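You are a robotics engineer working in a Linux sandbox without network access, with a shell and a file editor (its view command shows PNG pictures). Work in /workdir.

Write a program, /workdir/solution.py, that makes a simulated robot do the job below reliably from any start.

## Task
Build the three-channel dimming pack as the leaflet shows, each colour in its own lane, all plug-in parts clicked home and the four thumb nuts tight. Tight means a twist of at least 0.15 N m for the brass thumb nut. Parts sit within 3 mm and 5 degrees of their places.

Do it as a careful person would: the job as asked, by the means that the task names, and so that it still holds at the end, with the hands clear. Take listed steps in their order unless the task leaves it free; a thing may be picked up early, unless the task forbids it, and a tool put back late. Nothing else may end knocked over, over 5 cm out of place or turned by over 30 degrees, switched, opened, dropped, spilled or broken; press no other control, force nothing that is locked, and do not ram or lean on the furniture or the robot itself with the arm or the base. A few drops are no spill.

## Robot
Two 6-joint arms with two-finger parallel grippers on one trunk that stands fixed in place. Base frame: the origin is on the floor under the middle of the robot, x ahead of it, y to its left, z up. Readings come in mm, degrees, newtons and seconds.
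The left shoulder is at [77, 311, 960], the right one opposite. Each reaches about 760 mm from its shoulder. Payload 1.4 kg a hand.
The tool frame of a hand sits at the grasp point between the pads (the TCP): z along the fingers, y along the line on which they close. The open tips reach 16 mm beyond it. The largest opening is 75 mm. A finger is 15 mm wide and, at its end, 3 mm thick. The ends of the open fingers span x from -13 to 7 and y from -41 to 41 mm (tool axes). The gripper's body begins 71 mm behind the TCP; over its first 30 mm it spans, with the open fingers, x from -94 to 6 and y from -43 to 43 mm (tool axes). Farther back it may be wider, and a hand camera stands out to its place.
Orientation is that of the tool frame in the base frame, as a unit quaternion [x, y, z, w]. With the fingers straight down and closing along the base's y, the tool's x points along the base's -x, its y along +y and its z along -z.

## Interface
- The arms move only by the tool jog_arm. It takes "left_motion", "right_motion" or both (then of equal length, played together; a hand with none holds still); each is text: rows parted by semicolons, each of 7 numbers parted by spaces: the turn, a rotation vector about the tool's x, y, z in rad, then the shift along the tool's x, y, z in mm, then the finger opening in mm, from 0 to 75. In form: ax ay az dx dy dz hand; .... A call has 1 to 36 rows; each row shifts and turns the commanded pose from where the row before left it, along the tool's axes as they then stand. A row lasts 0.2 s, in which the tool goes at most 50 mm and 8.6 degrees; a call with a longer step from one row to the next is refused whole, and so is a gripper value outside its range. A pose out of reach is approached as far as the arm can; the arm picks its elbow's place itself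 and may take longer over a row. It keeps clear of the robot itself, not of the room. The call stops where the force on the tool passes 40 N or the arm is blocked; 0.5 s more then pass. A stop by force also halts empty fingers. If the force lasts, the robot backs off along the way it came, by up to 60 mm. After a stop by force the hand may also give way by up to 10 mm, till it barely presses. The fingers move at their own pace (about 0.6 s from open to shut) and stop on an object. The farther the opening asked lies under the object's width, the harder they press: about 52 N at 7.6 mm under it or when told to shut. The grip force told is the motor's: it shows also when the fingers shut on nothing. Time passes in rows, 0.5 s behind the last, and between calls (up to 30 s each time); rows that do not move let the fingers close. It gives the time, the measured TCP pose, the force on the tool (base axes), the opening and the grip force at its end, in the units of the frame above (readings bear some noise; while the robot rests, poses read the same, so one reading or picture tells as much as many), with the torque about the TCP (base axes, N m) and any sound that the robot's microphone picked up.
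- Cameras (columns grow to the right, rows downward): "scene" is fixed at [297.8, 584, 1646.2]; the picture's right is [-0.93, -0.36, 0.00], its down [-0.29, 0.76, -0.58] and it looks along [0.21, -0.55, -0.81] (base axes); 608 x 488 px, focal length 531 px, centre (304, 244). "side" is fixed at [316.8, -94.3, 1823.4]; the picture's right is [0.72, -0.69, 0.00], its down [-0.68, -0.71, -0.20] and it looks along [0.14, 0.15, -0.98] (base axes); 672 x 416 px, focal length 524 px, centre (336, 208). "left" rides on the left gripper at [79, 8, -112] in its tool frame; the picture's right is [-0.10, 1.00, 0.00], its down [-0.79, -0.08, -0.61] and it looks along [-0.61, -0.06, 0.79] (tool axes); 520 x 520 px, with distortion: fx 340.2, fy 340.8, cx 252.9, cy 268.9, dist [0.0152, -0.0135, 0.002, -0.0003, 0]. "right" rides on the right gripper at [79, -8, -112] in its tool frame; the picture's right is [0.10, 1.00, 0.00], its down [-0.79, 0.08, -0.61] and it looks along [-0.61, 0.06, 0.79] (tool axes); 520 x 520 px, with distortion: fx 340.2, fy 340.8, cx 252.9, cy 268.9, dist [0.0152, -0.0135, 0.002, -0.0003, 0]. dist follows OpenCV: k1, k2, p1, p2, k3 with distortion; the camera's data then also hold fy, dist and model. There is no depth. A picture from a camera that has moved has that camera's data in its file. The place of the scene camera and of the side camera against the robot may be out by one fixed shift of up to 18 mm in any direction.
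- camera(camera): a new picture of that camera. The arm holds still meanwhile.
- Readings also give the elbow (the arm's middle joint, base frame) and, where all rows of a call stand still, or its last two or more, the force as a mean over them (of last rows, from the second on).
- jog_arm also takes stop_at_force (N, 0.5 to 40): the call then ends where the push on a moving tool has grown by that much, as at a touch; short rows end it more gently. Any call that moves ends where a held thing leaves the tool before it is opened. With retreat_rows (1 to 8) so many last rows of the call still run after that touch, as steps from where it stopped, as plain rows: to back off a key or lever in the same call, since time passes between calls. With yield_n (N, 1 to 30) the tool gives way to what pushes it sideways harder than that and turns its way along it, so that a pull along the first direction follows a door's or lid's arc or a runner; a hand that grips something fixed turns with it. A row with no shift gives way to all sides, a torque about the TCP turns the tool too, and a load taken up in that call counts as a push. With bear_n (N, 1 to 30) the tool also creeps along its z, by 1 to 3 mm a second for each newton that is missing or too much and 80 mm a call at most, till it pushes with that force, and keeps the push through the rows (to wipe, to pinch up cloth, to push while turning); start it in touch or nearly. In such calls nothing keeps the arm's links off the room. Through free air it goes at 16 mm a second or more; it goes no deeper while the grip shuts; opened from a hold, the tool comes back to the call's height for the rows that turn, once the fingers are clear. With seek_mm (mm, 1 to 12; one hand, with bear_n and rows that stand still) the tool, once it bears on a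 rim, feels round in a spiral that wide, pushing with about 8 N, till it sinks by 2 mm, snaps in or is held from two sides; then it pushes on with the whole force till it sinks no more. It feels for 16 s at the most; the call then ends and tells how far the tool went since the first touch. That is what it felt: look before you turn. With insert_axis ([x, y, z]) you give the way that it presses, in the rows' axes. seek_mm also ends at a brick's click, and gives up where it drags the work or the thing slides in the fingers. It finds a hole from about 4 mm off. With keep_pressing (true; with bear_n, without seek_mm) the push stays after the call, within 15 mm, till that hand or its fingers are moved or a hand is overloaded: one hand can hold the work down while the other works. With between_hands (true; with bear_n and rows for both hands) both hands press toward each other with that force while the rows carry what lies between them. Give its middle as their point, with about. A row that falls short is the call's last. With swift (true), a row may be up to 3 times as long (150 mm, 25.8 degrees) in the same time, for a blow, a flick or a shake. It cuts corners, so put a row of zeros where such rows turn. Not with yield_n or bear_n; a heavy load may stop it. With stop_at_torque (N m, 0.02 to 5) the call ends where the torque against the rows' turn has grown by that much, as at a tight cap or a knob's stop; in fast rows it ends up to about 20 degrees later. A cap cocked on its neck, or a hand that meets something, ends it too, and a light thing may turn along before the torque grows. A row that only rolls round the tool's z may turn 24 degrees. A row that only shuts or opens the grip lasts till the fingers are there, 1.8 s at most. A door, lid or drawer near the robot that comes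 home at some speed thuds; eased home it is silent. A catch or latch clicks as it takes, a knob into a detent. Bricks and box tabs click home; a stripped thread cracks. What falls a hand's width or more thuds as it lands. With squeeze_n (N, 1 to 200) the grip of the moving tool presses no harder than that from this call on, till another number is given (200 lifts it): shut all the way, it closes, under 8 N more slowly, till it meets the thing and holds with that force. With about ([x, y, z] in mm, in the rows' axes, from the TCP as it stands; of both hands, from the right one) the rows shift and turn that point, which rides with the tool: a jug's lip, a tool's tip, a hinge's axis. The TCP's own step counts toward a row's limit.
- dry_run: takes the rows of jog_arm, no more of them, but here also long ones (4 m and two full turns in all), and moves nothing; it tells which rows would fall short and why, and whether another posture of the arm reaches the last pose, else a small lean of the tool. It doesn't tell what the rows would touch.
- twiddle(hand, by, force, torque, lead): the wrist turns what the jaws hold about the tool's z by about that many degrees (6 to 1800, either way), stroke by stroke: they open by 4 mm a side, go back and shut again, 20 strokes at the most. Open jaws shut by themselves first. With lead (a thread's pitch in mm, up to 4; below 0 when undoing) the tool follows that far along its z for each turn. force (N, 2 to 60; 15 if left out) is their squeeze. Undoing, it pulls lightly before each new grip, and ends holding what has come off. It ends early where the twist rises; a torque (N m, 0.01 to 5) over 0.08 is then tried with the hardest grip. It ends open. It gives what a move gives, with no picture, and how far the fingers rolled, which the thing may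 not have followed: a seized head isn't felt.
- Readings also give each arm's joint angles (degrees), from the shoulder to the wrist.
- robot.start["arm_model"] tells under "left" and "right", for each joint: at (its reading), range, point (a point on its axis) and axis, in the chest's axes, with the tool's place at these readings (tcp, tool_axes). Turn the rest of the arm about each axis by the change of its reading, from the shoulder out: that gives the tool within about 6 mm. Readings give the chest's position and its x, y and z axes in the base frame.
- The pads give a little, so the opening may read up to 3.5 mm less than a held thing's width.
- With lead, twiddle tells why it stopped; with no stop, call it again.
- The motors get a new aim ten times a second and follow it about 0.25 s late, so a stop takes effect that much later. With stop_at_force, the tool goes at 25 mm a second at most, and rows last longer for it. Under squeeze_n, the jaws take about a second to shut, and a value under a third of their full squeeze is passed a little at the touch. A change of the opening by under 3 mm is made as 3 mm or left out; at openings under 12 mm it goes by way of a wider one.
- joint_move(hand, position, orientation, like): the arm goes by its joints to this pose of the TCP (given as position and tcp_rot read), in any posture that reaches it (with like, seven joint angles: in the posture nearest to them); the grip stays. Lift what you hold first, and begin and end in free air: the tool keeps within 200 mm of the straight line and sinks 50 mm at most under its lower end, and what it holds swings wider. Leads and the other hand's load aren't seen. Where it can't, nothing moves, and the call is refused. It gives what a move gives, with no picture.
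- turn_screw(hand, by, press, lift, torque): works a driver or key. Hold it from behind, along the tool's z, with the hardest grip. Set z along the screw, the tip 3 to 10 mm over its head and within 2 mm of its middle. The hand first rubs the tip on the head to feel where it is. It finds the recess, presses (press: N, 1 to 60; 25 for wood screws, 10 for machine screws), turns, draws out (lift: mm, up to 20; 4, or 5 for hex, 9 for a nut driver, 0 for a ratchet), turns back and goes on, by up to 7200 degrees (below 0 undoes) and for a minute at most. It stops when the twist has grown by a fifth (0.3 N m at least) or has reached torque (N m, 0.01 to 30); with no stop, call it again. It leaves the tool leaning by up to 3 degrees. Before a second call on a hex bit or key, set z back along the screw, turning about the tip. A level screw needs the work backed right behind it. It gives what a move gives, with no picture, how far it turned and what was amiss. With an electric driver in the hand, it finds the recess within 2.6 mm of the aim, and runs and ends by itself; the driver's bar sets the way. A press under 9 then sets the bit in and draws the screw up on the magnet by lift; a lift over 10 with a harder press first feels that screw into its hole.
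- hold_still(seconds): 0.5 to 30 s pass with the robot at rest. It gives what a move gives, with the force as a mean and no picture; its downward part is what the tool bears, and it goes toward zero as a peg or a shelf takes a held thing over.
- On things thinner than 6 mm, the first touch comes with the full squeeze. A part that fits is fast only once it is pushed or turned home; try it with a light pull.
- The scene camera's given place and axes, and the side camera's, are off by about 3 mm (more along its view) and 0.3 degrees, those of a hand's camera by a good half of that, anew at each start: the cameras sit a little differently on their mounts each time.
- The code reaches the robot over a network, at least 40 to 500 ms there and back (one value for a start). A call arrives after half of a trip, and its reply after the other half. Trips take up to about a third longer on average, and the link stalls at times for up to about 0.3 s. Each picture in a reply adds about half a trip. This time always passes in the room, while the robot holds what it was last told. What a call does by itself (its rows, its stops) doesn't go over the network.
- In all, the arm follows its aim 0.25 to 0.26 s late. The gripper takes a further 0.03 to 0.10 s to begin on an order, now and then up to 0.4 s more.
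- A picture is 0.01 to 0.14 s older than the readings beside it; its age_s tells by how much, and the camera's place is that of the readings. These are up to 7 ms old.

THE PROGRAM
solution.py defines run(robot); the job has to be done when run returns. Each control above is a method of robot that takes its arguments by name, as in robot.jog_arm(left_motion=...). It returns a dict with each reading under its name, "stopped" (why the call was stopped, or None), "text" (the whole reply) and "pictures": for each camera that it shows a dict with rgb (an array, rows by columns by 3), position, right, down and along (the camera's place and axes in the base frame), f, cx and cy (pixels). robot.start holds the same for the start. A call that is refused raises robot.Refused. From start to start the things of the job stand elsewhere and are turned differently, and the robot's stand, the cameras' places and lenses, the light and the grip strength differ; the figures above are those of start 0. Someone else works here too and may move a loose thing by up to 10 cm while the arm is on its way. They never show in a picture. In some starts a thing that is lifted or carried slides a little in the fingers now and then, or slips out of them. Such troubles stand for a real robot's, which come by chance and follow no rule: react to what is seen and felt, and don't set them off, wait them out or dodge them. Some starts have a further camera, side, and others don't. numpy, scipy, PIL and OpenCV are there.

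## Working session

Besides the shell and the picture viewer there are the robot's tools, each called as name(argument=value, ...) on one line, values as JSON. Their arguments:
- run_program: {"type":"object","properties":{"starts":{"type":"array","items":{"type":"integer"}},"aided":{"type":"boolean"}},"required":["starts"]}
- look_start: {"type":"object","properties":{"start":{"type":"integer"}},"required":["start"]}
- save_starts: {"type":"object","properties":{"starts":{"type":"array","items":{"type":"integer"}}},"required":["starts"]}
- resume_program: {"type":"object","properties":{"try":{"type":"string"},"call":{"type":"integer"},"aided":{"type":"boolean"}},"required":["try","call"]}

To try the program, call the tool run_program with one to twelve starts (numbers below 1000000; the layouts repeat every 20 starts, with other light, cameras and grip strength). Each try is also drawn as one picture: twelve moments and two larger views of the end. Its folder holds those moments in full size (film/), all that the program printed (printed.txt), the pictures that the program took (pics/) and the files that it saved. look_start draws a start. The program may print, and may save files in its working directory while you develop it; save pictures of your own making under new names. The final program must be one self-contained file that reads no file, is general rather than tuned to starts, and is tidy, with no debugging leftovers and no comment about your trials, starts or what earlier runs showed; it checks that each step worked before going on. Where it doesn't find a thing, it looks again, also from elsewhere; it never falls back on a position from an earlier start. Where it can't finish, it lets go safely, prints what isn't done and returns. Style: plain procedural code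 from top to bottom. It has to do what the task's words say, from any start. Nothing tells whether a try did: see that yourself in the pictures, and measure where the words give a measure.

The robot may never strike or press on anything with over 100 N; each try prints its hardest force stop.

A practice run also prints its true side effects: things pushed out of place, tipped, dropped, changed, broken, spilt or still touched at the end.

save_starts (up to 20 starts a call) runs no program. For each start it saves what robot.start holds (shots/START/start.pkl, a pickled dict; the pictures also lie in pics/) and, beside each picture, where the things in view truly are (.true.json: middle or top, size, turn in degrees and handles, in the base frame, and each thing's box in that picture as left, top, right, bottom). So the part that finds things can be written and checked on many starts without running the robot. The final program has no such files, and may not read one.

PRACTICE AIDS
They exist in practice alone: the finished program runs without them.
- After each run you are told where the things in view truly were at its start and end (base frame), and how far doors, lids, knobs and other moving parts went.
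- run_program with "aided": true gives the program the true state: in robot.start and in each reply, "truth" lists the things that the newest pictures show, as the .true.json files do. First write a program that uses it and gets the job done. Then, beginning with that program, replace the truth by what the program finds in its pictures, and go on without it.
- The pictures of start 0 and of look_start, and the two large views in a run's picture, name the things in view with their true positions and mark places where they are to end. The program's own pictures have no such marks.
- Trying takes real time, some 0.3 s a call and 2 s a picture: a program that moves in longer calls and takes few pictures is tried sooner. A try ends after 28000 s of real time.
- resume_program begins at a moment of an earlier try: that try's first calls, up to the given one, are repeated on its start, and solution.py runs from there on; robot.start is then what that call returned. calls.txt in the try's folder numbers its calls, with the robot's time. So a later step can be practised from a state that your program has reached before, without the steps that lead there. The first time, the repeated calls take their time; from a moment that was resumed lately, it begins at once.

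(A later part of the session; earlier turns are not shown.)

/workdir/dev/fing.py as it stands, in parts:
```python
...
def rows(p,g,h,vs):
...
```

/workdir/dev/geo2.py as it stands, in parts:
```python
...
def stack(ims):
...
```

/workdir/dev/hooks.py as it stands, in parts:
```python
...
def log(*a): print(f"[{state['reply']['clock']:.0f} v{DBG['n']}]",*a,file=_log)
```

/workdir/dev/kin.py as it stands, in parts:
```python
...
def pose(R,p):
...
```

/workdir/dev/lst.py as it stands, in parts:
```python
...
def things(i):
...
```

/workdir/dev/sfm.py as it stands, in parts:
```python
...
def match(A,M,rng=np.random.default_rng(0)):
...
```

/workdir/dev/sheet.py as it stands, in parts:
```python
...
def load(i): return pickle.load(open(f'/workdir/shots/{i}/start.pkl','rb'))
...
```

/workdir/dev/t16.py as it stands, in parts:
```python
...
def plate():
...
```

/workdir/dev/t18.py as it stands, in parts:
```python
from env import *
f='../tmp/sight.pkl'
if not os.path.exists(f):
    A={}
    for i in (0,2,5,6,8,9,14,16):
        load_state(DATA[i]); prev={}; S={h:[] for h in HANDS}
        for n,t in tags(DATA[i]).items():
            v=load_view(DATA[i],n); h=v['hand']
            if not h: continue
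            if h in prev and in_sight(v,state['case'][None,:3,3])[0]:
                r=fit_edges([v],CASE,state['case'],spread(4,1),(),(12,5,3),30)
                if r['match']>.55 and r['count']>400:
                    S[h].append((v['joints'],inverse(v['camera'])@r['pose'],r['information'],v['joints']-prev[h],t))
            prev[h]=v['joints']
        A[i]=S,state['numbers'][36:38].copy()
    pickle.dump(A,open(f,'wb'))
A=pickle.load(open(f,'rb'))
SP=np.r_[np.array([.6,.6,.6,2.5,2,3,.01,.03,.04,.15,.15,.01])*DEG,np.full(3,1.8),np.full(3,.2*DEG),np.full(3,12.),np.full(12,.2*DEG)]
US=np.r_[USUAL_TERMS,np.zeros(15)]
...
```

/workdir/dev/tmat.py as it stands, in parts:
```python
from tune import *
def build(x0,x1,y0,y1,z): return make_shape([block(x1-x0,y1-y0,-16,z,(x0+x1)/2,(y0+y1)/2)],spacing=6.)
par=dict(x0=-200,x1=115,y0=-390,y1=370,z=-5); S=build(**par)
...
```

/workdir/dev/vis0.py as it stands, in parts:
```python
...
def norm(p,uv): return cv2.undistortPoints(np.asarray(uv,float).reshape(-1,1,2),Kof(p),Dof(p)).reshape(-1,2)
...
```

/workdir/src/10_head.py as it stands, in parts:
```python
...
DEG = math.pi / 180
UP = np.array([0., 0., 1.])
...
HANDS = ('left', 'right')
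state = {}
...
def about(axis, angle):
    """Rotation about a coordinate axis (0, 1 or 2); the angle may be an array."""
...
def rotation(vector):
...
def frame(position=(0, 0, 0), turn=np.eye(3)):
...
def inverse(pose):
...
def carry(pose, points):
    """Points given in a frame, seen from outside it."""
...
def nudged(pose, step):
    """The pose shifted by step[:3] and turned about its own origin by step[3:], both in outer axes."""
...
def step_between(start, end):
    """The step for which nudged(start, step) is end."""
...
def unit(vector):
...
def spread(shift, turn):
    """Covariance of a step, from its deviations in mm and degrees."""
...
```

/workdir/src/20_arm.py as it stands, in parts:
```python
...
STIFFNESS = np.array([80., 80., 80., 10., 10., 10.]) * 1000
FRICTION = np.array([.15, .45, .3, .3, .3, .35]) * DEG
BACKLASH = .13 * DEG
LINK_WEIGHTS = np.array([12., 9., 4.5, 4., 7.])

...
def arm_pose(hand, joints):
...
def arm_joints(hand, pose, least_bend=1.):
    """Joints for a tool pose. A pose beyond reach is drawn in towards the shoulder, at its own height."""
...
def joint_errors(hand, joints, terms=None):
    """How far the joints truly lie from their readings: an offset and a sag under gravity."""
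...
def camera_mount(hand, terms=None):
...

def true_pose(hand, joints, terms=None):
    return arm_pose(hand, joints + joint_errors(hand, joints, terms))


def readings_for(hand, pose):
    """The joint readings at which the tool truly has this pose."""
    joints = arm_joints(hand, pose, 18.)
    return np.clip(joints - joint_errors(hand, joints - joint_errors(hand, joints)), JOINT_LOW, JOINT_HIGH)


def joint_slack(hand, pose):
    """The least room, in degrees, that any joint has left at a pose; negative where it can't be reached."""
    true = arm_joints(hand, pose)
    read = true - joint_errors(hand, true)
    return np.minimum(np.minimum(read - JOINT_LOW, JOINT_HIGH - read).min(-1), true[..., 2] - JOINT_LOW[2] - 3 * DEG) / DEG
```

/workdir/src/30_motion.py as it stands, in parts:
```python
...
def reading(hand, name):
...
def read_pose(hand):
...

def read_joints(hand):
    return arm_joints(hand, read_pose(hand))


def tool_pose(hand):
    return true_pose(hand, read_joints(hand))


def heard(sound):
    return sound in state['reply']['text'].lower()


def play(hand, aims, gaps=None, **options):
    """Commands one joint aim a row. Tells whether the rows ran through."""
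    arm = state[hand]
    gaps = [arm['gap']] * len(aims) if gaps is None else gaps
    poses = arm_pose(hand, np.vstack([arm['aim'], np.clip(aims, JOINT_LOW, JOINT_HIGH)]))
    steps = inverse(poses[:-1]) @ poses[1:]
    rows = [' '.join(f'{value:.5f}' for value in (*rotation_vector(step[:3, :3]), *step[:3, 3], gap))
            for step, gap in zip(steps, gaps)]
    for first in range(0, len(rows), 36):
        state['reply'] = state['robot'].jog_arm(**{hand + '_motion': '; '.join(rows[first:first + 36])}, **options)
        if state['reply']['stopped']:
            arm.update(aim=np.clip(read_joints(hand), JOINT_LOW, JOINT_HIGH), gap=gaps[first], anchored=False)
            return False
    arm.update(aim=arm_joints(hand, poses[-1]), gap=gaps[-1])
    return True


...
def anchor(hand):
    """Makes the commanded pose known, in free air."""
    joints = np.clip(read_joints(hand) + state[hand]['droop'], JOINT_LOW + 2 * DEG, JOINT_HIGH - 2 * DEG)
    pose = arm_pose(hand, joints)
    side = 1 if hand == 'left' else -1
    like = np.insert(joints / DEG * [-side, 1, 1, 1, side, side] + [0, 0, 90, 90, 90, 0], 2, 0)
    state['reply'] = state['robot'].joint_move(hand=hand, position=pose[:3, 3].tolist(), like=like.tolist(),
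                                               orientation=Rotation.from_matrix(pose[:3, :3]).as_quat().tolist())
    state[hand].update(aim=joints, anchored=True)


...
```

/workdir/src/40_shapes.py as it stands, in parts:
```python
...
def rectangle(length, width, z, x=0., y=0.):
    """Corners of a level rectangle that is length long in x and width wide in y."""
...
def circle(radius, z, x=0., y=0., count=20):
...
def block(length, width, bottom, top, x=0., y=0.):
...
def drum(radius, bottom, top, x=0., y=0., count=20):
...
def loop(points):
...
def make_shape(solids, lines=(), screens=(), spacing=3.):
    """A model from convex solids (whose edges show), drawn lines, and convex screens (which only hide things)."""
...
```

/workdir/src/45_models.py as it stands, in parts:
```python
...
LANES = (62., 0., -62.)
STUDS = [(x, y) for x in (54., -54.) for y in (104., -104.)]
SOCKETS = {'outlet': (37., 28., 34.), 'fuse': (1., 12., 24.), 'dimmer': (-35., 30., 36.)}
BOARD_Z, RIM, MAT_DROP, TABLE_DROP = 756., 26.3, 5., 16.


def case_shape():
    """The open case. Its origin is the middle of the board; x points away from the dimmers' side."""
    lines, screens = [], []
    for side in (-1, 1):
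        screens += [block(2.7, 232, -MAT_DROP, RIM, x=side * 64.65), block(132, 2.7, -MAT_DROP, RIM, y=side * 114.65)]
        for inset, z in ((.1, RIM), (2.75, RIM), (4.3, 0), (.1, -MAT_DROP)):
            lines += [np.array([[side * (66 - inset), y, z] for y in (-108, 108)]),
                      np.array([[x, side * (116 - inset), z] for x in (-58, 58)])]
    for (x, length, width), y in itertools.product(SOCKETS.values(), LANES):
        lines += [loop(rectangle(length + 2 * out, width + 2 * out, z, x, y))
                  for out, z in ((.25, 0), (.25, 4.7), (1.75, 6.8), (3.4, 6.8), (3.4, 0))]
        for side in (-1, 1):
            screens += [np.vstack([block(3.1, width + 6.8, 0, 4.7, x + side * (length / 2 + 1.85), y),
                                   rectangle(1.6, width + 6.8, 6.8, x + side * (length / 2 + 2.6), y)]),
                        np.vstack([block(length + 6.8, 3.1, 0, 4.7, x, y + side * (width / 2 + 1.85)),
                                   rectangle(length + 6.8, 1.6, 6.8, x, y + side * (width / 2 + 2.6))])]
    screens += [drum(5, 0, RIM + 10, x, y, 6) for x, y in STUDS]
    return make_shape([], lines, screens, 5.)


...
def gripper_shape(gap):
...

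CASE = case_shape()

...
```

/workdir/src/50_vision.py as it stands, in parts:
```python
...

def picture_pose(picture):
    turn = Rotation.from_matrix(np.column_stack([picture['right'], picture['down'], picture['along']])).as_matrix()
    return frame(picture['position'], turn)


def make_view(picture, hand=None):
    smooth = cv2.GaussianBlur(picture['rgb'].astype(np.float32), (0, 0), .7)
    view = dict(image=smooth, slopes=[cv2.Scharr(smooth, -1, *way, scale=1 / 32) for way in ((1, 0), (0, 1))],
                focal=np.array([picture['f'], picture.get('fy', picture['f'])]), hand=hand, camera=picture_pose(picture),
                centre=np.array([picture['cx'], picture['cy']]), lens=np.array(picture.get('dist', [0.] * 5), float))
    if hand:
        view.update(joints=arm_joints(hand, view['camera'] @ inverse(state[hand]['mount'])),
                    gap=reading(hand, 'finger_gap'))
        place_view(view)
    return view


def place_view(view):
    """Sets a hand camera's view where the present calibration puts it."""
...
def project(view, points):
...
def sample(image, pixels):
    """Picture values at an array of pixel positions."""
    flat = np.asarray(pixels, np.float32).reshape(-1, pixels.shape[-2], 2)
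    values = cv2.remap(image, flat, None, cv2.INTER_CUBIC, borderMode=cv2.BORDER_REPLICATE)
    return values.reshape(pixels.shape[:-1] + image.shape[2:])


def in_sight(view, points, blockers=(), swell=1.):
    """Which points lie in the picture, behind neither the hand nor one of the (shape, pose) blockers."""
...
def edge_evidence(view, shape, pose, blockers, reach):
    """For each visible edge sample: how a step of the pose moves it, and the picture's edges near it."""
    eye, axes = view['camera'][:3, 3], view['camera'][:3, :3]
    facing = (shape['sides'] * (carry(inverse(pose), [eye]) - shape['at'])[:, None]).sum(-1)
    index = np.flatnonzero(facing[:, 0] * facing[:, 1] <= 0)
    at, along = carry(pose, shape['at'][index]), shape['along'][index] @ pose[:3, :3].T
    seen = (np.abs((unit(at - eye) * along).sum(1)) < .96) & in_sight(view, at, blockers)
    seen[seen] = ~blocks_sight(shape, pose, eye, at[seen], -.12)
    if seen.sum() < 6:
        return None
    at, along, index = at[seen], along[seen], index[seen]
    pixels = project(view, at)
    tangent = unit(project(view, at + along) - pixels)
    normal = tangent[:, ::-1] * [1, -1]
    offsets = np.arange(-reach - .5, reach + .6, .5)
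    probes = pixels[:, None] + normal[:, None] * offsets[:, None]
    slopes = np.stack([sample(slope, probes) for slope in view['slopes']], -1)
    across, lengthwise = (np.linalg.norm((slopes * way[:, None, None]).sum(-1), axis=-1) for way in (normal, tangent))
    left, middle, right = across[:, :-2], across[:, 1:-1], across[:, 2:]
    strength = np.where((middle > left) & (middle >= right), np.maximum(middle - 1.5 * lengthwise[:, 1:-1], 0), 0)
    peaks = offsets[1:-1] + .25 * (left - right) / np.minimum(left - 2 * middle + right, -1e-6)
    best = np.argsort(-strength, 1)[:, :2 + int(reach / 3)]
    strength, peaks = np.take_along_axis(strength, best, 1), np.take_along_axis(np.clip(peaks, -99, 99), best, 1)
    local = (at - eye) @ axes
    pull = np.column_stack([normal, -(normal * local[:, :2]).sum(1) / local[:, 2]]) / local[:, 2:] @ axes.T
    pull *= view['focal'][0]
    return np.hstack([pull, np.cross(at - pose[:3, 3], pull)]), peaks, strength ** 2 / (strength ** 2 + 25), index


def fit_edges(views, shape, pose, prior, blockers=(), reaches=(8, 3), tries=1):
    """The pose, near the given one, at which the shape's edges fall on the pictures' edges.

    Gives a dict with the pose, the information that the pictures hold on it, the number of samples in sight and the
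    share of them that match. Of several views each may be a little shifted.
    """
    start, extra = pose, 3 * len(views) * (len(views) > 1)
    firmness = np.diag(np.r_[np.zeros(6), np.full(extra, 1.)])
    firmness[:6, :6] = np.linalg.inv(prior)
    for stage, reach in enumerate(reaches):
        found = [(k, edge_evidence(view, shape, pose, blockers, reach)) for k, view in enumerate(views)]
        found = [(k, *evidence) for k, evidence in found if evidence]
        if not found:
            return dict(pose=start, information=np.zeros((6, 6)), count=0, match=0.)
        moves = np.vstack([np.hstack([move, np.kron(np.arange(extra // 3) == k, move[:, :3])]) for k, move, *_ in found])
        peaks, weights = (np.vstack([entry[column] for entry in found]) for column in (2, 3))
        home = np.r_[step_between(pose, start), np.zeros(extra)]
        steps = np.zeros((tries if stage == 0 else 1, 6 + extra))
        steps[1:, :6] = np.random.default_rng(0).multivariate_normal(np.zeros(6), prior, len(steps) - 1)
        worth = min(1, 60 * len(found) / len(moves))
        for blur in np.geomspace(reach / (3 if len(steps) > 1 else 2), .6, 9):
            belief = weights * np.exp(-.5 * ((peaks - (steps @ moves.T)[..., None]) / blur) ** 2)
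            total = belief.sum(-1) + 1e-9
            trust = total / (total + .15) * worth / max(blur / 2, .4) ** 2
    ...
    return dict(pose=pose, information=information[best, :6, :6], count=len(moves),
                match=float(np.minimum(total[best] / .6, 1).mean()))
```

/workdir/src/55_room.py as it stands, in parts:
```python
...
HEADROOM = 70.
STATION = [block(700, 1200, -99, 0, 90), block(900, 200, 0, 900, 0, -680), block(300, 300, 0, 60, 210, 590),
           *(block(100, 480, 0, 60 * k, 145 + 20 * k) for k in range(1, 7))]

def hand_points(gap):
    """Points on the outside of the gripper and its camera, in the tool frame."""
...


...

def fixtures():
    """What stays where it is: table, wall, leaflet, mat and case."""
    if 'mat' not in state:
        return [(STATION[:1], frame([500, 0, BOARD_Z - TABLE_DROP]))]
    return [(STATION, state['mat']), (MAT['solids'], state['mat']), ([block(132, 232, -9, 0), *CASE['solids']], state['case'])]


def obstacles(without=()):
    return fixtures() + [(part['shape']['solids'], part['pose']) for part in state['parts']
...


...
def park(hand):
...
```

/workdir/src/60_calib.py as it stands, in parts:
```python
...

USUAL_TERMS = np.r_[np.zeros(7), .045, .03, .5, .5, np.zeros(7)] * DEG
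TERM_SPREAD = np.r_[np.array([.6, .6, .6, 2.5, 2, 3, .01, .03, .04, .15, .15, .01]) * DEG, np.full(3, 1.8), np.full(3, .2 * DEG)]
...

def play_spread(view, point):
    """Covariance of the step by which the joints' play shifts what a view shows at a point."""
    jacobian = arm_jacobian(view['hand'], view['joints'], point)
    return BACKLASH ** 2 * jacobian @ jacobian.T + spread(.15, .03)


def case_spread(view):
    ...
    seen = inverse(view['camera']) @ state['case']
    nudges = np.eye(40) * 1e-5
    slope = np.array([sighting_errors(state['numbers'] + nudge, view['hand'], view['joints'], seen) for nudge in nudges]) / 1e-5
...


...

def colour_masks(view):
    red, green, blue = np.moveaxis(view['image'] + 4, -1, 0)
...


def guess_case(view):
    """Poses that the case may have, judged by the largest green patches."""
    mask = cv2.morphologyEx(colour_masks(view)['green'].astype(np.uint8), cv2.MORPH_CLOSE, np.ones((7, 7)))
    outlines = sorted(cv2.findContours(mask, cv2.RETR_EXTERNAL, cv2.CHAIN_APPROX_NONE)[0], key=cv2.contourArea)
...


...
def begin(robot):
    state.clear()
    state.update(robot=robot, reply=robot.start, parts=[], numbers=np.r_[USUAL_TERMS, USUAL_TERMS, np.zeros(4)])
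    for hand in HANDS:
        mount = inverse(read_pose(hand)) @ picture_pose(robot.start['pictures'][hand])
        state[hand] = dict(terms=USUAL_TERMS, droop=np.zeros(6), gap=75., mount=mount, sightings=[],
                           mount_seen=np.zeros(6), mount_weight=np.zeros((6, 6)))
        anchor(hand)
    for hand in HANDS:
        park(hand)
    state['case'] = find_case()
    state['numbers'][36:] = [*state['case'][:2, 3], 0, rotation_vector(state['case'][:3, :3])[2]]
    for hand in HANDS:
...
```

```bash
cd /workdir; python3 - <<'E'
import re
def sub(f,a,b):
    s=open(f).read(); assert a in s,(f,a); open(f,'w').write(s.replace(a,b))
f='src/20_arm.py'
sub(f,"FRICTION = np.array([.15, .45, .3, .3, .3, .35]) * DEG\nBACKLASH = .13 * DEG\n","FRICTION = np.array([.28, .45, .3, .3, .3, .35]) * DEG\nBACKLASH = .13 * DEG\n")
sub(f,'''def true_pose(hand, joints, terms=None):
    return arm_pose(hand, joints + joint_errors(hand, joints, terms))
''','''def true_pose(hand, joints, terms=None):
    terms = state[hand]['terms'] if terms is None else terms
    return frame(terms[18:]) @ arm_pose(hand, joints + joint_errors(hand, joints, terms))
''')
sub(f,"joints = arm_joints(hand, pose, 18.)","joints = arm_joints(hand, frame(-state[hand]['terms'][18:]) @ pose, 18.)")
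sub(f,"true = arm_joints(hand, pose)\n","true = arm_joints(hand, frame(-state[hand]['terms'][18:]) @ pose)\n")
f='src/30_motion.py'
sub(f,'''def read_joints(hand):
    return arm_joints(hand, read_pose(hand))
''','''def read_joints(hand):
    """The joints as read, but for the first: it bears no weight, so its link trails the motor by the backlash."""
    return np.r_[state[hand]['swing'], arm_joints(hand, read_pose(hand))[1:]]


def take_reply(reply):
    state['reply'] = reply
    for hand in HANDS:
        motor = arm_joints(hand, read_pose(hand))[0]
        state[hand]['swing'] = np.clip(state[hand].get('swing', motor), motor - BACKLASH, motor + BACKLASH)
''')
sub(f,"state['reply'] = state['robot'].jog_arm(**{hand + '_motion': '; '.join(rows[first:first + 36])}, **options)","take_reply(state['robot'].jog_arm(**{hand + '_motion': '; '.join(rows[first:first + 36])}, **options))")
sub(f,'''    state['reply'] = state['robot'].joint_move(hand=hand, position=pose[:3, 3].tolist(), like=like.tolist(),
                                               orientation=Rotation.from_matrix(pose[:3, :3]).as_quat().tolist())
''','''    take_reply(state['robot'].joint_move(hand=hand, position=pose[:3, 3].tolist(), like=like.tolist(),
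                                         orientation=Rotation.from_matrix(pose[:3, :3]).as_quat().tolist()))
''')
f='src/50_vision.py'
sub(f,'''        view.update(joints=arm_joints(hand, view['camera'] @ inverse(state[hand]['mount'])),
                    gap=reading(hand, 'finger_gap'))
''','''        view.update(joints=read_joints(hand), gap=reading(hand, 'finger_gap'))
''')
f='src/60_calib.py'
s=open(f).read()
a=s.index('USUAL_TERMS ='); b=s.index('def play_spread')
s=s[:a]+'''USUAL_TERMS = np.r_[0, -.65, np.zeros(5), .05, .035, .4, .48, np.zeros(10)] * DEG
TERM_SPREAD = np.r_[np.array([.5, .4, .6, 2.5, 1.5, 3, .005, .015, .02, .08, .08, .005]) * DEG,
                    1.7, 1.2, 1.5, np.full(3, .2 * DEG), 10, 5, 4]
PLAY = np.array([.06, .05, .05, .1, .12, .13]) * DEG


def case_pose(numbers):
    return frame([*numbers[:2], BOARD_Z], about(2, numbers[2]))


def sighting_errors(numbers, hand, joints, seen):
    """Steps from the case to where an arm's sightings put it. The numbers hold both arms' terms and the case's place."""
    terms = numbers[21 * HANDS.index(hand):][:21]
    return step_between(case_pose(numbers[42:]), true_pose(hand, joints, terms) @ camera_mount(hand, terms) @ seen)


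def recalibrate():
    """Fits both arms' errors, their cameras' mounts and the place of the case to all sightings."""
    spreads, start = np.r_[TERM_SPREAD, TERM_SPREAD, 100, 100, .3], np.r_[USUAL_TERMS, USUAL_TERMS, state['numbers'][42:]]
    sightings = {hand: [np.array(column) for column in zip(*state[hand]['sightings'])] for hand in HANDS}

    def misfit(scaled):
        errors = [scaled]
        for hand in HANDS:
            if sightings[hand]:
                joints, seen, weights = sightings[hand]
                errors.append((weights @ sighting_errors(start + scaled * spreads, hand, joints, seen)[..., None]).ravel())
        return np.concatenate(errors)

    best = least_squares(misfit, (state['numbers'] - start) / spreads, loss='soft_l1', f_scale=2., max_nfev=10, ftol=1e-4)
    state['numbers'] = start + best.x * spreads
    state['doubt'] = np.linalg.inv(best.jac.T @ best.jac) * np.outer(spreads, spreads)
    state['left']['terms'], state['right']['terms'] = state['numbers'][:21], state['numbers'][21:42]
    state['case'] = case_pose(state['numbers'][42:])


'''+s[b:]
s=s.replace("return BACKLASH ** 2 * jacobian @ jacobian.T + spread(.15, .03)","return (jacobian * PLAY ** 2) @ jacobian.T + spread(.25, .04)").replace("np.eye(40)","np.eye(45)")
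s=s.replace("np.zeros(4)])","np.zeros(3)])").replace("state['numbers'][36:] = [*state['case'][:2, 3], 0, rotation_vector","state['numbers'][42:] = [*state['case'][:2, 3], rotation_vector")
s=s.replace('''sightings=[],
                           mount_seen=np.zeros(6), mount_weight=np.zeros((6, 6)))
        anchor(hand)
    for hand in HANDS:
        park(hand)''','''sightings=[])
    take_reply(robot.start)
    for hand in HANDS:
        anchor(hand)
        park(hand)''')
open(f,'w').write(s)
f='src/45_models.py'
sub(f,"for x in (54., -54.) for y in (104., -104.)","for x in (53., -53.) for y in (103., -103.)")
sub(f,"BOARD_Z, RIM, MAT_DROP, TABLE_DROP = 756., 26.3, 5., 16.","BOARD_Z, RIM, CASE_FOOT, MAT_DROP, TABLE_DROP = 761., 26.3, 5., 10., 21.")
s=open(f).read(); a=s.index('def case_shape'); s=s[:a]+s[a:].replace('MAT_DROP','CASE_FOOT'); open(f,'w').write(s)
E
cat > dev/env.py <<'E'
import sys,glob,pickle,time,os
sys.path.insert(0,'/workdir/dev')
for _f in sorted(glob.glob('/workdir/src/[0-9]*.py')): exec(compile(open(_f).read(),_f,'exec'))
np.set_printoptions(precision=2,suppress=True,linewidth=200)
MOUNT = {'left': frame([79.05, 7.48, -112.22], rotation([-.49662, -.54671, 1.60173])),
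         'right': frame([78.84, -7.73, -112.17], rotation([-.53429, -.48357, 1.4158]))}
def fresh():
    for h in HANDS: state[h]=dict(terms=USUAL_TERMS.copy(),droop=np.zeros(6),gap=75.,mount=MOUNT[h],sightings=[],grey=np.array([125.,122,115]))
    state.update(parts=[],numbers=np.r_[USUAL_TERMS,USUAL_TERMS,np.zeros(3)])
fresh()
exec(open('/workdir/dev/draw.py').read())
from lst import things
U6=np.array([1,1,1,DEG,DEG,DEG])
DATA={0:'010_start0',**{i:f'011_start{i}' for i in (1,2,5,6,8,9,14,16,19)}}
def load_state(run,name='state.pkl'):
    state.update(pickle.load(open(f'/workdir/runs/{run}/{name}','rb')))
def meta(run):
    f=f'/workdir/runs/{run}/meta.pkl'
    if not os.path.exists(f):
        M={}; sw={}
        for g in sorted(glob.glob(f'/workdir/runs/{run}/v*.pkl')):
            d=pickle.load(open(g,'rb')); h=d['hand']; J=d.get('joints')
            if h and J is None:
                J=arm_joints(h,picture_pose(d['p'])@inverse(d['mount'])); J[0]=sw[h]=np.clip(sw.get(h,J[0]),J[0]-BACKLASH,J[0]+BACKLASH)
            M[int(g[-8:-4])]=(d['tag'],J)
        pickle.dump(M,open(f,'wb'))
    return pickle.load(open(f,'rb'))
def load_view(run,n,own=False):
    d=pickle.load(open(f'/workdir/runs/{run}/v{n:04d}.pkl','rb')); p=d['p']; p['rgb']=cv2.imdecode(p['rgb'],1); h=d['hand']
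    v=make_view(p,None)
    if h:
        state[h]['mount']=d['mount']
        if own: state[h]['terms']=d['terms']; state['case']=d['case']
        v.update(hand=h,gap=d['gap'],joints=d['joints'] if 'joints' in d else meta(run)[n][1]); place_view(v)
    v.update(rgb=p['rgb'],tag=d['tag'],n=n,case=d['case'],extra=d.get('extra')); return v
def tags(run): return {n:m[0] for n,m in meta(run).items()}
def views(run,tag): return [load_view(run,n) for n,t in tags(run).items() if t==tag]
def set_grey(run):
    for h in HANDS:
        V=[v for v in views(run,'cal') if v['hand']==h]; P=carry(state['case'],np.c_[np.full(20,-95.),np.linspace(-110,110,20),np.full(20,-10.)])
        state[h]['grey']=np.median(np.vstack([sample(v['image'],project(v,P[in_sight(v,P)])) for v in V if in_sight(v,P).any()]),0)
def recal(run):
    f=f'/workdir/runs/{run}/state3.pkl'
    if os.path.exists(f): state.update(pickle.load(open(f,'rb'))); return
    old=pickle.load(open(f'/workdir/runs/{run}/state2.pkl' if os.path.exists(f'/workdir/runs/{run}/state2.pkl') else f'/workdir/runs/{run}/state.pkl','rb')); fresh(); S={h:[] for h in HANDS}
    for h in HANDS: state[h]['terms']=np.r_[old[h]['terms'],0,0,0]
    for v in views(run,'cal'):
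        if not v['hand']: continue
        r=fit_edges([v],CASE,old['case'],spread(4,1),(),(12,5,3),30)
        if r['match']>.55 and r['count']>300:
            c=np.linalg.inv(r['information']+np.linalg.inv(spread(30,10)))+play_spread(v,r['pose'][:3,3])
            S[v['hand']].append((v['joints'],inverse(v['camera'])@r['pose'],np.linalg.inv(np.linalg.cholesky(c))))
    for h in HANDS: state[h]['sightings']=S[h]
    state['numbers'][42:44]=old['case'][:2,3]
    for k in range(4): recalibrate()
    set_grey(run); pickle.dump({k:v for k,v in state.items() if k not in('robot','reply') and not isinstance(k,tuple)},open(f,'wb'))
E
cd dev; python3 - <<'E'
s=open('tmat.py').read()
a=s.index('def build'); 
open('tmat.py','w').write('''from env import *
for i in (0,2,5,6,8,9,14,16):
    recal(DATA[i]); T=things(i); c=np.array(T[15]['centre']); V=views(DATA[i],'survey'); E={0:[],1:[],2:[],3:[]}; Z=-10.
    for v in V:
        eye=carry(inverse(state['case']),v['camera'][None,:3,3])[0]
        for side,(p0,n) in enumerate((([-200,0],[-1,0]),([110,0],[1,0]),([0,-390],[0,-1]),([0,370],[0,1]))):
            n=np.array(n); t=np.abs(n[::-1]); L=np.linspace(-350,350,30) if side<2 else np.linspace(-180,90,14); o=np.arange(-14,14,.25)
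            P=carry(state['case'],np.concatenate([p0+L[:,None,None]*t+o[:,None]*n,np.full((len(L),len(o),1),Z)],-1).reshape(-1,3)).reshape(len(L),-1,3)
            ok=in_sight(v,P[:,0])&in_sight(v,P[:,-1])
            if not ok.any(): continue
            c3=sample(v['image'],project(v,P[ok]))/state[v['hand']]['grey']; b=np.log((c3[...,2]+.02)/(c3[...,0]+.02))
            good=(np.abs(b[:,:8]).max(1)<.15)&(b[:,-8:].max(1)<-.6)
            E[side]+=[(l,(np.dot(p0,n)+o[np.argmax(x<-.4)]),(np.dot(p0,n)-eye[:2]@n)/(eye[2]-Z)) for l,x in zip(L[ok][good],b[good])]
    out=[]
    for s in E:
        e=np.array(E[s]); A=np.c_[np.ones(len(e)),e[:,0],e[:,2]]; k=least_squares(lambda k:A@k-e[:,1],[e[:,1].mean(),0,0],loss='cauchy').x; out.append(f'{k[0]:.1f} ({k[1]/DEG:.1f}d dz{k[2]:.1f} sd{1.5*np.median(np.abs(A@k-e[:,1])):.1f})')
    print(i,state['numbers'][42:]/[1,1,DEG],'plate-case',c[:2]-state['case'][:2,3],*out)
''')
E
python3 tmat.py
```

```text
0 [598.89   3.39  -0.63] plate-case [  27.11 -256.39] 200.6 (0.3d dz0.0 sd1.0) 106.4 (-0.1d dz3.4 sd2.1) 385.6 (2.4d dz4.0 sd2.8) 369.9 (0.0d dz-0.4 sd0.8)
2 [ 540.18 -143.56   -0.26] plate-case [  35.82 -259.44] 201.0 (-0.0d dz-2.4 sd1.3) 108.6 (-0.2d dz1.4 sd1.8) 387.3 (1.8d dz1.8 sd3.5) 370.0 (-0.3d dz-0.2 sd0.6)
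5 [451.49 -89.78   0.  ] plate-case [  24.51 -263.22] 200.1 (0.0d dz1.5 sd1.3) 106.9 (-0.1d dz3.3 sd2.2) 386.0 (1.3d dz0.9 sd2.1) 370.5 (0.1d dz0.0 sd0.9)
6 [507.91 -45.06  -0.54] plate-case [  18.09 -257.94] 200.9 (0.1d dz0.3 sd2.0) 103.3 (-0.3d dz6.0 sd3.3) 383.8 (-0.0d dz3.0 sd0.7) 373.1 (0.6d dz-1.5 sd1.6)
8 [497.76 -87.47   0.18] plate-case [  28.24 -265.53] 199.7 (-0.1d dz2.0 sd0.8) 105.9 (-0.2d dz5.5 sd1.8) 386.7 (2.1d dz1.2 sd3.2) 372.0 (0.1d dz-0.7 sd1.4)
9 [446.92 -89.37   0.08] plate-case [  29.08 -263.63] 200.1 (-0.0d dz1.0 sd0.9) 106.2 (-0.0d dz4.0 sd2.8) 389.1 (2.8d dz1.1 sd2.7) 371.3 (0.3d dz-1.0 sd1.9)
14 [446.81 -91.39   0.02] plate-case [  29.19 -261.61] 200.2 (0.0d dz1.8 sd0.8) 107.9 (-0.1d dz2.5 sd1.6) 385.0 (2.5d dz5.5 sd3.2) 371.3 (0.1d dz-0.6 sd0.6)
16 [546.29  11.12   0.32] plate-case [  29.71 -264.12] 201.2 (-0.1d dz-0.8 sd1.4) 107.3 (0.3d dz2.0 sd2.4) 384.2 (-0.1d dz0.6 sd0.8) 372.5 (-0.2d dz0.1 sd0.7)
```

```bash
cd /workdir; python3 - <<'E'
def sub(f,a,b):
    s=open(f).read(); assert a in s,(f,a); open(f,'w').write(s.replace(a,b))
f='src/45_models.py'
s=open(f).read(); s=s[:s.index('CASE = case_shape()')]+'''def plate_shape():
    """The face plate. Its origin is the middle of its top."""
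    solids, lines = [block(132, 232, -3, 0)], [loop(circle(3.7, 0, x, y, 12)) for x, y in STUDS]
    for y in LANES:
        lines += [loop(circle(radius, 0, -35, y, count)) for radius, count in ((20.2, 32), (16.65, 32), (4.3, 12))]
        lines += [loop(rectangle(30, 36, 0, 37, y))]
        solids += [np.vstack([drum(5, 0, POST - .8, 1, y), circle(4.2, POST, 1, y)])]
    return make_shape(solids, lines, [block(52, 6.2, 0, 28, 7, y) for y in (-31, 31)], 4.)


def kind(colours, size, solids, lines=(), marks=(), body=1, round_body=False):
    """A kind of part, centred on its body. Marks are spots that stand out on its top or bottom face."""
    return dict(colours=colours, size=np.array(size, float), shape=make_shape(solids, lines, spacing=2.),
                body=np.vstack(solids[:body]), marks=np.array(marks, float).reshape(-1, 3), round=round_body)


LANE_COLOURS = ('red', 'green', 'blue')
COLOURS = (*LANE_COLOURS, 'yellow', 'white')
CASE, PLATE = case_shape(), plate_shape()
KINDS = {
    'outlet': kind(['white'], (28, 34, 32), [block(27.8, 33.8, -16, 16)],
                   [loop(rectangle(8.9, 2.3, 16, 0, y)) for y in (-6.3, 6.3)], [(0, -6.3, 16), (0, 6.3, 16)]),
    'fuse': kind(['yellow'], (12, 24, 22), [block(11.6, 23.7, -10.85, 10.85)], marks=[(0, -7, 11.2), (0, 7, 11.2)]),
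    'dimmer': kind(LANE_COLOURS, (30, 36, 24), [block(29.5, 35.5, -11.8, 11.8), drum(3, 11.8, 33.5)], marks=[(0, 0, 14)]),
    'nut': kind(['yellow'], (24, 24, 9), [drum(11.9, -4.5, 4.5, count=28), drum(7, -8.5, -4.5)],
                [loop(circle(3.5, z, count=12)) for z in (-8.5, 4.5)], [(0, 0, 4.5), (0, 0, -8.5)], 2, True),
    'lens': kind(LANE_COLOURS, (17, 17, 8), [np.vstack([circle(8.3, -4)] + [
        circle(8.3 * math.cos(angle), 4 + 5.6 * math.sin(angle)) for angle in np.arange(0, 90, 20) * DEG])], round_body=True),
    'knob': kind(LANE_COLOURS, (26, 26, 18), [drum(13, -9, 9, count=28)], marks=[(0, 0, -9)], round_body=True),
}
'''
s=s.replace("BOARD_Z, RIM, CASE_FOOT, MAT_DROP, TABLE_DROP = 761., 26.3, 5., 10., 21.","BOARD_Z, RIM, STUD_TOP, POST, CASE_FOOT, MAT_DROP, TABLE_DROP = 761., 26.3, 36.3, 6.8, 5., 10., 21.")
s=s.replace("screens += [drum(5, 0, RIM + 10, x, y, 6) for x, y in STUDS]","screens += [drum(radius, 0, top, x, y, 6) for x, y in STUDS for radius, top in ((5.5, RIM), (3.3, STUD_TOP))]")
open(f,'w').write(s)

f='src/50_vision.py'
sub(f,'''    smooth = cv2.GaussianBlur(picture['rgb'].astype(np.float32), (0, 0), .7)
    view = dict(image=smooth, slopes=[cv2.Scharr(smooth, -1, *way, scale=1 / 32) for way in ((1, 0), (0, 1))],
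''','''    smooth = cv2.GaussianBlur(picture['rgb'].astype(np.float32), (0, 0), .7)
    view = dict(image=smooth.round().astype(np.uint8),
                slopes=[cv2.Scharr(smooth, -1, *way).round().astype(np.int16) for way in ((1, 0), (0, 1))],
''')
sub(f,"for slope in view['slopes']], -1)\n","for slope in view['slopes']], -1) / 32\n")
sub(f,"borderMode=cv2.BORDER_REPLICATE)\n    return values.reshape(","borderMode=cv2.BORDER_REPLICATE)\n    return values.astype(np.float32).reshape(")
sub(f,"return dict(pose=start, information=np.zeros((6, 6)), count=0, match=0.)","return dict(pose=start, information=np.zeros((6, 6)), count=0, match=0., shifts=np.zeros((len(views), 3)))")
sub(f,"                match=float(np.minimum(total[best] / .6, 1).mean()))","                match=float(np.minimum(total[best] / .6, 1).mean()),\n                shifts=steps[best, 6:].reshape(-1, 3) if extra else np.zeros((1, 3)))")
sub(f,"np.full(extra, 1.)","np.full(extra, VIEW_SHIFT ** -2)")
sub(f,"def picture_pose","VIEW_SHIFT = 1.2\n\n\ndef picture_pose")
sub(f,"share of them that match. Of several views each may be a little shifted.","share of them that match. Each of several views may be a little shifted; the dict holds these shifts, too.")

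f='src/55_room.py'
s=open(f).read(); a=s.index('STATION ='); b=s.index('def hand_points')
s=s[:a]+'''TABLE = block(700, 1200, -99, -TABLE_DROP, 100)
MAT = block(310, 758, -TABLE_DROP, -MAT_DROP, -45.5, -8)
SURROUNDINGS = [block(900, 200, -99, 900, 0, -690), block(300, 300, -99, 40, 210, 585),
                *(block(100, 480, -99, 60 * k - 20, 145 + 20 * k, -10) for k in range(1, 7))]


'''+s[b:]
a=s.index('def fixtures'); b=s.index('def obstacles')
s=s[:a]+'''def fixtures():
    """What stays where it is: table, mat, wall, cloth, leaflet and case."""
    if 'case' not in state:
        return [([TABLE], frame([500, 0, BOARD_Z]))]
    return [([TABLE, MAT, *SURROUNDINGS, block(132, 232, -9, 0), *CASE['solids']], state['case'])]


'''+s[b:]
open(f,'w').write(s)
f='src/60_calib.py'
s=open(f).read(); a=s.index('def colour_masks'); b=s.index('def guess_case')
s=s[:a]+s[b:]
s=s.replace("mask = cv2.morphologyEx(colour_masks(view)['green'].astype(np.uint8), cv2.MORPH_CLOSE, np.ones((7, 7)))","red, green, blue = np.moveaxis(view['image'] + 4., -1, 0)\n    mask = cv2.morphologyEx(np.uint8((green > 1.2 * red) & (green > 1.1 * blue)), cv2.MORPH_CLOSE, np.ones((7, 7)))")
open(f,'w').write(s)
E
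cat > src/65_find.py <<'E'
# ---------------------------------------------------------------------------------------------------- recognising parts

HIDDEN = 9
OUTWARD = circle(1, 0, count=16)[:, :2]
LIES = np.array([about(2, yaw * DEG) @ Rotation.align_vectors([UP], [unit(np.array(up, float))])[0].as_matrix()
                 for up in itertools.product((0, 1), (0, 1), (1, 0, -1)) if any(up) for yaw in range(0, 360, 30)])


def colour_labels(view):
    """For each pixel 1 + the index of its colour, 0 for mat and wood, or HIDDEN where the hand is."""
    if 'labels' not in view:
        red, green, blue = np.moveaxis(view['image'] / np.float32(state[view['hand']]['grey']) + .025, -1, 0)
        warm, cool = np.log(red / green), np.log(blue / green)
        masks = dict(white=(cool > -.38) & (np.abs(warm - .11) < .14) & ((cool - warm < -.2) & (green > .3) | (green > 1.35)),
                     yellow=(cool < np.maximum(-.3 - 1.25 * warm, -.85)) & (warm > -.15), blue=cool > .2,
                     red=warm > .25 - .8 * np.minimum(cool, 0), green=(warm < -.2) & (cool < .08))
        view['labels'] = np.zeros(warm.shape, np.uint8)
        for colour, mask in masks.items():
            mask = cv2.medianBlur(np.uint8(mask), 3)
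            for way, size in ((cv2.MORPH_OPEN, 5 if colour == 'white' else 3), (cv2.MORPH_CLOSE, 3)):
                mask = cv2.morphologyEx(mask, way, np.ones((size, size)))
            view['labels'][mask > 0] = 1 + COLOURS.index(colour)
        paint_out(view, view['labels'], [(gripper_shape(round(view['gap']))['solids'], view['tool'])], 3)
    return view['labels']


def paint_out(view, labels, things, margin):
    """Marks the (solids, pose) things, and so many pixels round them, as hidden."""
    for solids, pose in things:
        for points in solids:
            points = carry(pose, points)
            if ((points - view['camera'][:3, 3]) @ view['camera'][:3, 2]).max() > 10:
                outline = cv2.convexHull(np.clip(project(view, points), -3000, 3000).round().astype(np.int32))
                cv2.fillConvexPoly(labels, outline, HIDDEN)
                cv2.polylines(labels, [outline], True, HIDDEN, 2 * margin + 1)
    return labels


def labels_at(view, labels, points):
    pixels = project(view, points).round().astype(int)
    inside = ((pixels > 1) & (pixels < np.array(labels.shape[::-1]) - 2)).all(-1)
    return np.where(inside, labels[pixels[..., 1] * inside, pixels[..., 0] * inside], HIDDEN)


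def outline_map(view, colour, others):
    """Signed distance to the outline of a colour's patches, its slopes, and where something else may hide that outline."""
    labels = paint_out(view, colour_labels(view).copy(), others, 0)
    own = np.uint8(labels == 1 + COLOURS.index(colour))
    hidden = cv2.dilate(np.uint8((labels > 0) & (own == 0)), np.ones((5, 5)))
    hidden[[0, 1, -2, -1]] = hidden[:, [0, 1, -2, -1]] = 1
    for outline in cv2.findContours(own, cv2.RETR_CCOMP, cv2.CHAIN_APPROX_SIMPLE)[0]:
        if cv2.contourArea(outline) < 500:
            cv2.fillPoly(own, [outline], 1)
    distance = cv2.GaussianBlur(cv2.distanceTransform(1 - own, cv2.DIST_L2, 5) - cv2.distanceTransform(own, cv2.DIST_L2, 5),
                                (0, 0), 1)
    return np.dstack([distance, *np.gradient(distance)[::-1], np.float32(hidden)])


def fit_outlines(views, maps, body, poses):
    """Slides many poses of a convex body onto the outlines. Gives the poses, best first, and their misfits from 0 to 1."""
    start, extra = poses[:, :3, 3], 3 * len(views)
    shifts = np.zeros((len(poses), len(views), 3))
    for stage, blur in enumerate((6, 5, 4, 3, 2.5, 2, 2, 1.5, 1.5, 1.5)):
        moves, errors, seen = [], [], []
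        for k, (view, outlines) in enumerate(zip(views, maps)):
            corners = carry(poses, body)
            tips = (project(view, corners) @ OUTWARD.T).argmax(1)
            tips = np.take_along_axis(corners, tips[..., None], 1)
            points = np.concatenate([(tips * share + np.roll(tips, 1, 1) * (1 - share)) for share in (.2, .5, .8)], 1)
            local = carry(inverse(view['camera']), points + shifts[:, k, None])
            found = sample(outlines, project(view, points + shifts[:, k, None]))
            pull = np.concatenate([found[..., 1:3], -(found[..., 1:3] * local[..., :2]).sum(-1, keepdims=True) / local[..., 2:]], -1)
            pull = pull * view['focal'][0] / local[..., 2:] @ view['camera'][:3, :3].T
            moves.append(np.concatenate([pull, np.cross(points - poses[:, None, :3, 3], pull),
                                         np.kron(np.arange(len(views)) == k, pull)], -1))
            errors.append(found[..., 0])
            seen.append((found[..., 3] < .5) * np.tile(np.linalg.norm(tips - np.roll(tips, 1, 1), axis=-1) + 2, 3))
            seen[-1] /= np.tile(np.linalg.norm(tips - np.roll(tips, 1, 1), axis=-1) + 2, 3).sum(1, keepdims=True)
        moves, errors, seen = (np.concatenate(column, 1) for column in (moves, errors, seen))
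        nearness = 1 / (1 + (errors / blur) ** 2)
        misfit = .5 + (seen * (.5 - nearness)).sum(1) / len(views) + .004 * (shifts ** 2).sum(-1).mean(1)
        weighted = np.swapaxes(moves * (40 * seen * nearness ** 2 / blur ** 2)[..., None], 1, 2)
        firmness = np.r_[np.full(3, .01), np.full(3, 1e4 if stage < 2 else 8), np.full(extra, VIEW_SHIFT ** -2)]
        home = np.hstack([start - poses[:, :3, 3], np.zeros((len(poses), 3)), -shifts.reshape(len(poses), -1)])
        steps = np.linalg.solve(weighted @ moves + np.diag(firmness), (firmness * home)[..., None] - weighted @ errors[..., None])[..., 0]
        order = np.argsort(misfit)[:None if stage < 5 else 50]
        poses, shifts, start = nudged(poses, steps[:, :6])[order], (shifts + steps[:, 6:].reshape(shifts.shape))[order], start[order]
    return poses, misfit[order]


def mark_evidence(views, shifts, name, pose, blockers):
    """From -1 to 1: whether the kind's marks show where the pose puts them. 0 where no view faces them."""
    votes, weights = [0.], [.15]
    for view, shift, mark in ((*pair, mark) for pair in zip(views, shifts) for mark in KINDS[name]['marks']):
        placed = frame(shift) @ pose
        spot = carry(placed, [mark])
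        facing = unit(view['camera'][:3, 3] - spot[0]) @ pose[:3, 2] * np.sign(mark[2])
        if facing > .2 and in_sight(view, spot, blockers)[0]:
            face = [0, 0, np.clip(mark[2], -12 if name == 'dimmer' else -99, 12 if name == 'dimmer' else 99)]
            around = face + circle(1, 0, count=12) * np.where(KINDS[name]['round'], 5.5, KINDS[name]['size'] / 2 - 2.5)
            plain = np.median(np.log(sample(view['image'], project(view, carry(placed, around))) + 8), 0)
            near = np.log(sample(view['image'], project(view, carry(placed, mark + circle(.8, 0, count=6)))) + 8)
            votes.append(np.clip((np.abs(near - plain).max() - .42) / .2, -1, 1))
            weights.append(min(facing, .5) ** 2 * 4)
    return float(np.dot(votes, weights) / sum(weights))


def ground_under(point):
    """Height of the mat or the table under a point."""
    local = carry(inverse(state['case']), [point])[0, :2]
    on_mat = ((local > MAT[:, :2].min(0)) & (local < MAT[:, :2].max(0))).all()
    return BOARD_Z - (MAT_DROP if on_mat else TABLE_DROP)


def levelled(name, pose, within=7 * DEG):
    """The pose with a face, or a round body's side, made level; None if it leans more than that."""
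    up = pose[2, :3]
    if KINDS[name]['round'] and abs(up[2]) < .7:
        target = unit(up * [1, 1, 0])
    else:
        target = np.sign(up) * (np.arange(3) == np.abs(up).argmax())
    axis = np.cross(target, up)
    return pose @ frame(turn=rotation(unit(axis) * math.asin(np.linalg.norm(axis)))) if up @ target > math.cos(within) else None


def same_lie(name, first, second):
    alike = np.abs((first[:3, :3] * second[:3, :3]).sum(0)) > .94
    return first[:3, 2] @ second[:3, 2] > .94 and (KINDS[name]['round'] or alike.all()) and np.linalg.norm(first[:3, 3] - second[:3, 3]) < 6


def blockers_of(part=None):
    return [(CASE, state['case'])] + [(other['shape'], other['pose']) for other in state['parts'] if other is not part]


def identify(views, colour, point, names):
    """The likeliest part of that colour near the point, as a dict with its kind, pose and score."""
    views = sorted((view for view in views if labels_at(view, colour_labels(view), point) != HIDDEN),
                   key=lambda view: np.linalg.norm(view['camera'][:3, 3] - point))[:6]
    if len(views) < 2:
        return None
    others = [(shape, pose) for shape, pose in blockers_of() if np.linalg.norm(pose[:3, 3] - point) < np.abs(shape['corners']).max() + 80]
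    maps = [outline_map(view, colour, [(shape['solids'], pose) for shape, pose in others]) for view in views]
    options = []
    for name in names:
        kept = []
        for pose, misfit in zip(*fit_outlines(views, maps, KINDS[name]['body'], frame(point, LIES))):
            if len(kept) < 8 and not any(same_lie(name, pose, other) for *_, other in kept):
                kept.append((misfit, name, pose))
        options += kept
    options.sort(key=lambda option: option[0])
    found = []
    for misfit, name, pose in [option for option in options if option[0] < options[0][0] + .15][:8]:
        shape, level = KINDS[name]['shape'], levelled(name, pose, 12 * DEG)
        for start, lean in [(pose, 4)] + ([] if level is None else [(level, .3)]):
            fit = fit_edges(views, shape, start, spread(1.5, (lean, lean, 3)), others, (4, 2.5), 6)
            sunk = ground_under(fit['pose'][:3, 3]) - carry(fit['pose'], shape['corners'])[:, 2].min()
            marks = mark_evidence(views, fit['shifts'], name, fit['pose'], others)
            resting = lean < 1 and abs(sunk) < 4
            found.append(dict(kind=name, colour=colour, shape=shape, pose=fit['pose'], marks=marks, resting=resting,
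                              misfit=misfit, match=fit['match'],
                              score=fit['match'] - misfit + .15 * marks + .06 * resting - .02 * max(sunk - 4, 0)))
    found.sort(key=lambda part: -part['score'])
    rivals = [part['score'] for part in found if part['kind'] != found[0]['kind'] or part['pose'][:3, 2] @ found[0]['pose'][:3, 2] < .8]
    return dict(found[0], lead=found[0]['score'] - max(rivals, default=-1))


def strange_spots(views):
    """Places, with their colours, where the views agree on something that is not known yet. Clearest first."""
    xs, ys, zs = np.arange(-250, 150, 4.), np.arange(-500, 500, 4.), np.array([5, 17, 28]) - TABLE_DROP
    points = carry(state['case'], np.stack(np.meshgrid(xs, ys, zs, indexing='ij'), -1).reshape(-1, 3))
    votes = np.zeros((HIDDEN + 1, len(points)), np.float32)
    known = [([block(136, 236, -MAT_DROP, RIM), *SURROUNDINGS[1:]], state['case'])] + obstacles()[1:]
    for view in views:
        votes[labels_at(view, paint_out(view, colour_labels(view).copy(), known, 4), points), np.arange(len(points))] += 1
    spots = []
    for index, colour in enumerate(COLOURS):
        share = (votes[index + 1] / (votes[:HIDDEN].sum(0) + .7)).reshape(len(xs), len(ys), len(zs))
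        share = cv2.GaussianBlur(share, (0, 0), 1)
        peaks = np.flatnonzero((share > .42) & (share.max(-1, keepdims=True) == share) & (share >= cv2.dilate(share.max(-1), np.ones((7, 7)))[..., None]))
        spots += [(share.flat[peak], colour, points[peak]) for peak in peaks]
    return [spot[1:] for spot in sorted(spots, key=lambda spot: -spot[0])]


E
cat > dev/tfind.py <<'E'
from env import *
def kinds_of(c): return [n for n in KINDS if c in KINDS[n]['colours']]
def descr(p,T):
    c=carry(p['pose'],[[0,0,(p['shape']['corners'][:,2].max()+p['shape']['corners'][:,2].min())/2]])[0]; t=min(T,key=lambda t:np.linalg.norm(t['centre']-c)); d=c-t['centre']
    tilt=math.acos(np.clip(p['pose'][2,2],-1,1))/DEG; ok=p['kind'] in t['name'] and np.linalg.norm(d)<20
    return f"{p['colour']:6} {p['kind']:6} sc {p['score']:.2f} lead {p['lead']:.2f} mis {p['misfit']:.2f} m {p['match']:.2f} mk {p['marks']:.2f} rest {int(p['resting'])} tilt {tilt:.0f} | "+(f"{t['tilt']} {d.round(0)} {'' if abs(tilt-t['tilt'])<8 else 'BADTILT'}" if ok else f"?? {c.round(0)}")
if __name__=='__main__':
  for i in eval(sys.argv[1]):
    recal(DATA[i]); T=things(i); V=views(DATA[i],'survey'); print('==',i,len(V)); t0=time.time()
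    state['parts']=[dict(kind='plate',shape=PLATE,pose=state['case']@frame([27,-262,4]))]; tried=[]
    for rnd in range(2):
      for colour,p in strange_spots(V):
        if any(np.linalg.norm(p-q['pose'][:3,3])<(20 if q['kind'] in('dimmer','outlet') else 12) and q.get('colour')==colour for q in state['parts']) or any(np.linalg.norm(p-q)<8 for q in tried): continue
        r=identify(V,colour,p,kinds_of(colour)); tried.append(p)
        if r: print(descr(r,T))
        if r and r['score']>.1: state['parts'].append(r)
    print(len(state['parts']),time.time()-t0)
    pickle.dump(state['parts'],open(f'../tmp/parts{i}.pkl','wb'))
E
cd dev; python3 tfind.py "[0]"
```

```text
== 0 30
red    dimmer sc 0.56 lead 0.40 mis 0.26 m 0.65 mk 0.68 rest 1 tilt 1 | 0 [ 1. -4. -1.] 
blue   dimmer sc 0.56 lead 0.28 mis 0.28 m 0.64 mk 0.90 rest 1 tilt 90 | 90 [ 2. -4. -1.] 
green  knob   sc 0.56 lead 0.15 mis 0.16 m 0.72 mk 0.00 rest 0 tilt 6 | ?? [ 523. -191.  764.]
yellow fuse   sc 0.44 lead 0.14 mis 0.34 m 0.65 mk 0.83 rest 0 tilt 89 | 90 [ 1. -5. -2.] 
green  dimmer sc 0.53 lead 0.12 mis 0.27 m 0.60 mk 0.94 rest 1 tilt 90 | 90 [ 1. -5.  0.] 
blue   knob   sc 0.32 lead 0.15 mis 0.42 m 0.73 mk 0.00 rest 0 tilt 6 | ?? [ 505. -256.  764.]
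yellow fuse   sc 0.49 lead 0.14 mis 0.28 m 0.72 mk 0.00 rest 1 tilt 90 | 90 [ 0. -5. -1.] 
white  outlet sc 0.57 lead 0.10 mis 0.35 m 0.75 mk 0.74 rest 1 tilt 1 | 0 [ 2. -5.  1.] 
white  outlet sc 0.47 lead 0.10 mis 0.40 m 0.71 mk 0.68 rest 1 tilt 1 | 0 [ 1. -5.  1.] 
yellow fuse   sc 0.36 lead 0.07 mis 0.33 m 0.69 mk -0.39 rest 1 tilt 89 | 90 [ 2. -2. -0.] 
yellow nut    sc 0.11 lead 0.01 mis 0.46 m 0.46 mk 0.35 rest 1 tilt 90 | 90 [ 2.  0. -1.] 
yellow nut    sc 0.24 lead 0.23 mis 0.39 m 0.50 mk 0.84 rest 0 tilt 3 | 0 [ 1. -3. -4.] 
red    knob   sc 0.48 lead 0.15 mis 0.36 m 0.78 mk 0.00 rest 1 tilt 1 | ?? [ 473. -374.  762.]
yellow nut    sc 0.27 lead 0.28 mis 0.42 m 0.55 mk 0.98 rest 0 tilt 7 | 0 [ 2. -6. -2.] 
yellow nut    sc 0.49 lead 0.30 mis 0.27 m 0.65 mk 0.78 rest 0 tilt 1 | 0 [ 1. -3. -3.] 
white  outlet sc -0.52 lead 0.17 mis 0.67 m 0.30 mk 0.00 rest 0 tilt 101 | ?? [676. 192. 763.]
red    lens   sc 0.62 lead 0.10 mis 0.28 m 0.90 mk 0.00 rest 0 tilt 2 | 0 [-4. -7.  0.] 
blue   lens   sc 0.72 lead 0.07 mis 0.23 m 0.95 mk 0.00 rest 0 tilt 3 | ?? [ 436. -304.  759.]
green  lens   sc 0.62 lead 0.16 mis 0.30 m 0.87 mk 0.00 rest 1 tilt 0 | 0 [-4. -6. -2.] 
green  lens   sc -0.31 lead 0.07 mis 0.61 m 0.44 mk 0.00 rest 0 tilt 64 | 0 [ -0. -14.  -8.] BADTILT
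white  outlet sc -1.07 lead 0.02 mis 0.64 m 0.22 mk -0.82 rest 0 tilt 114 | ?? [692. 239. 746.]
19 12.821132898330688
```

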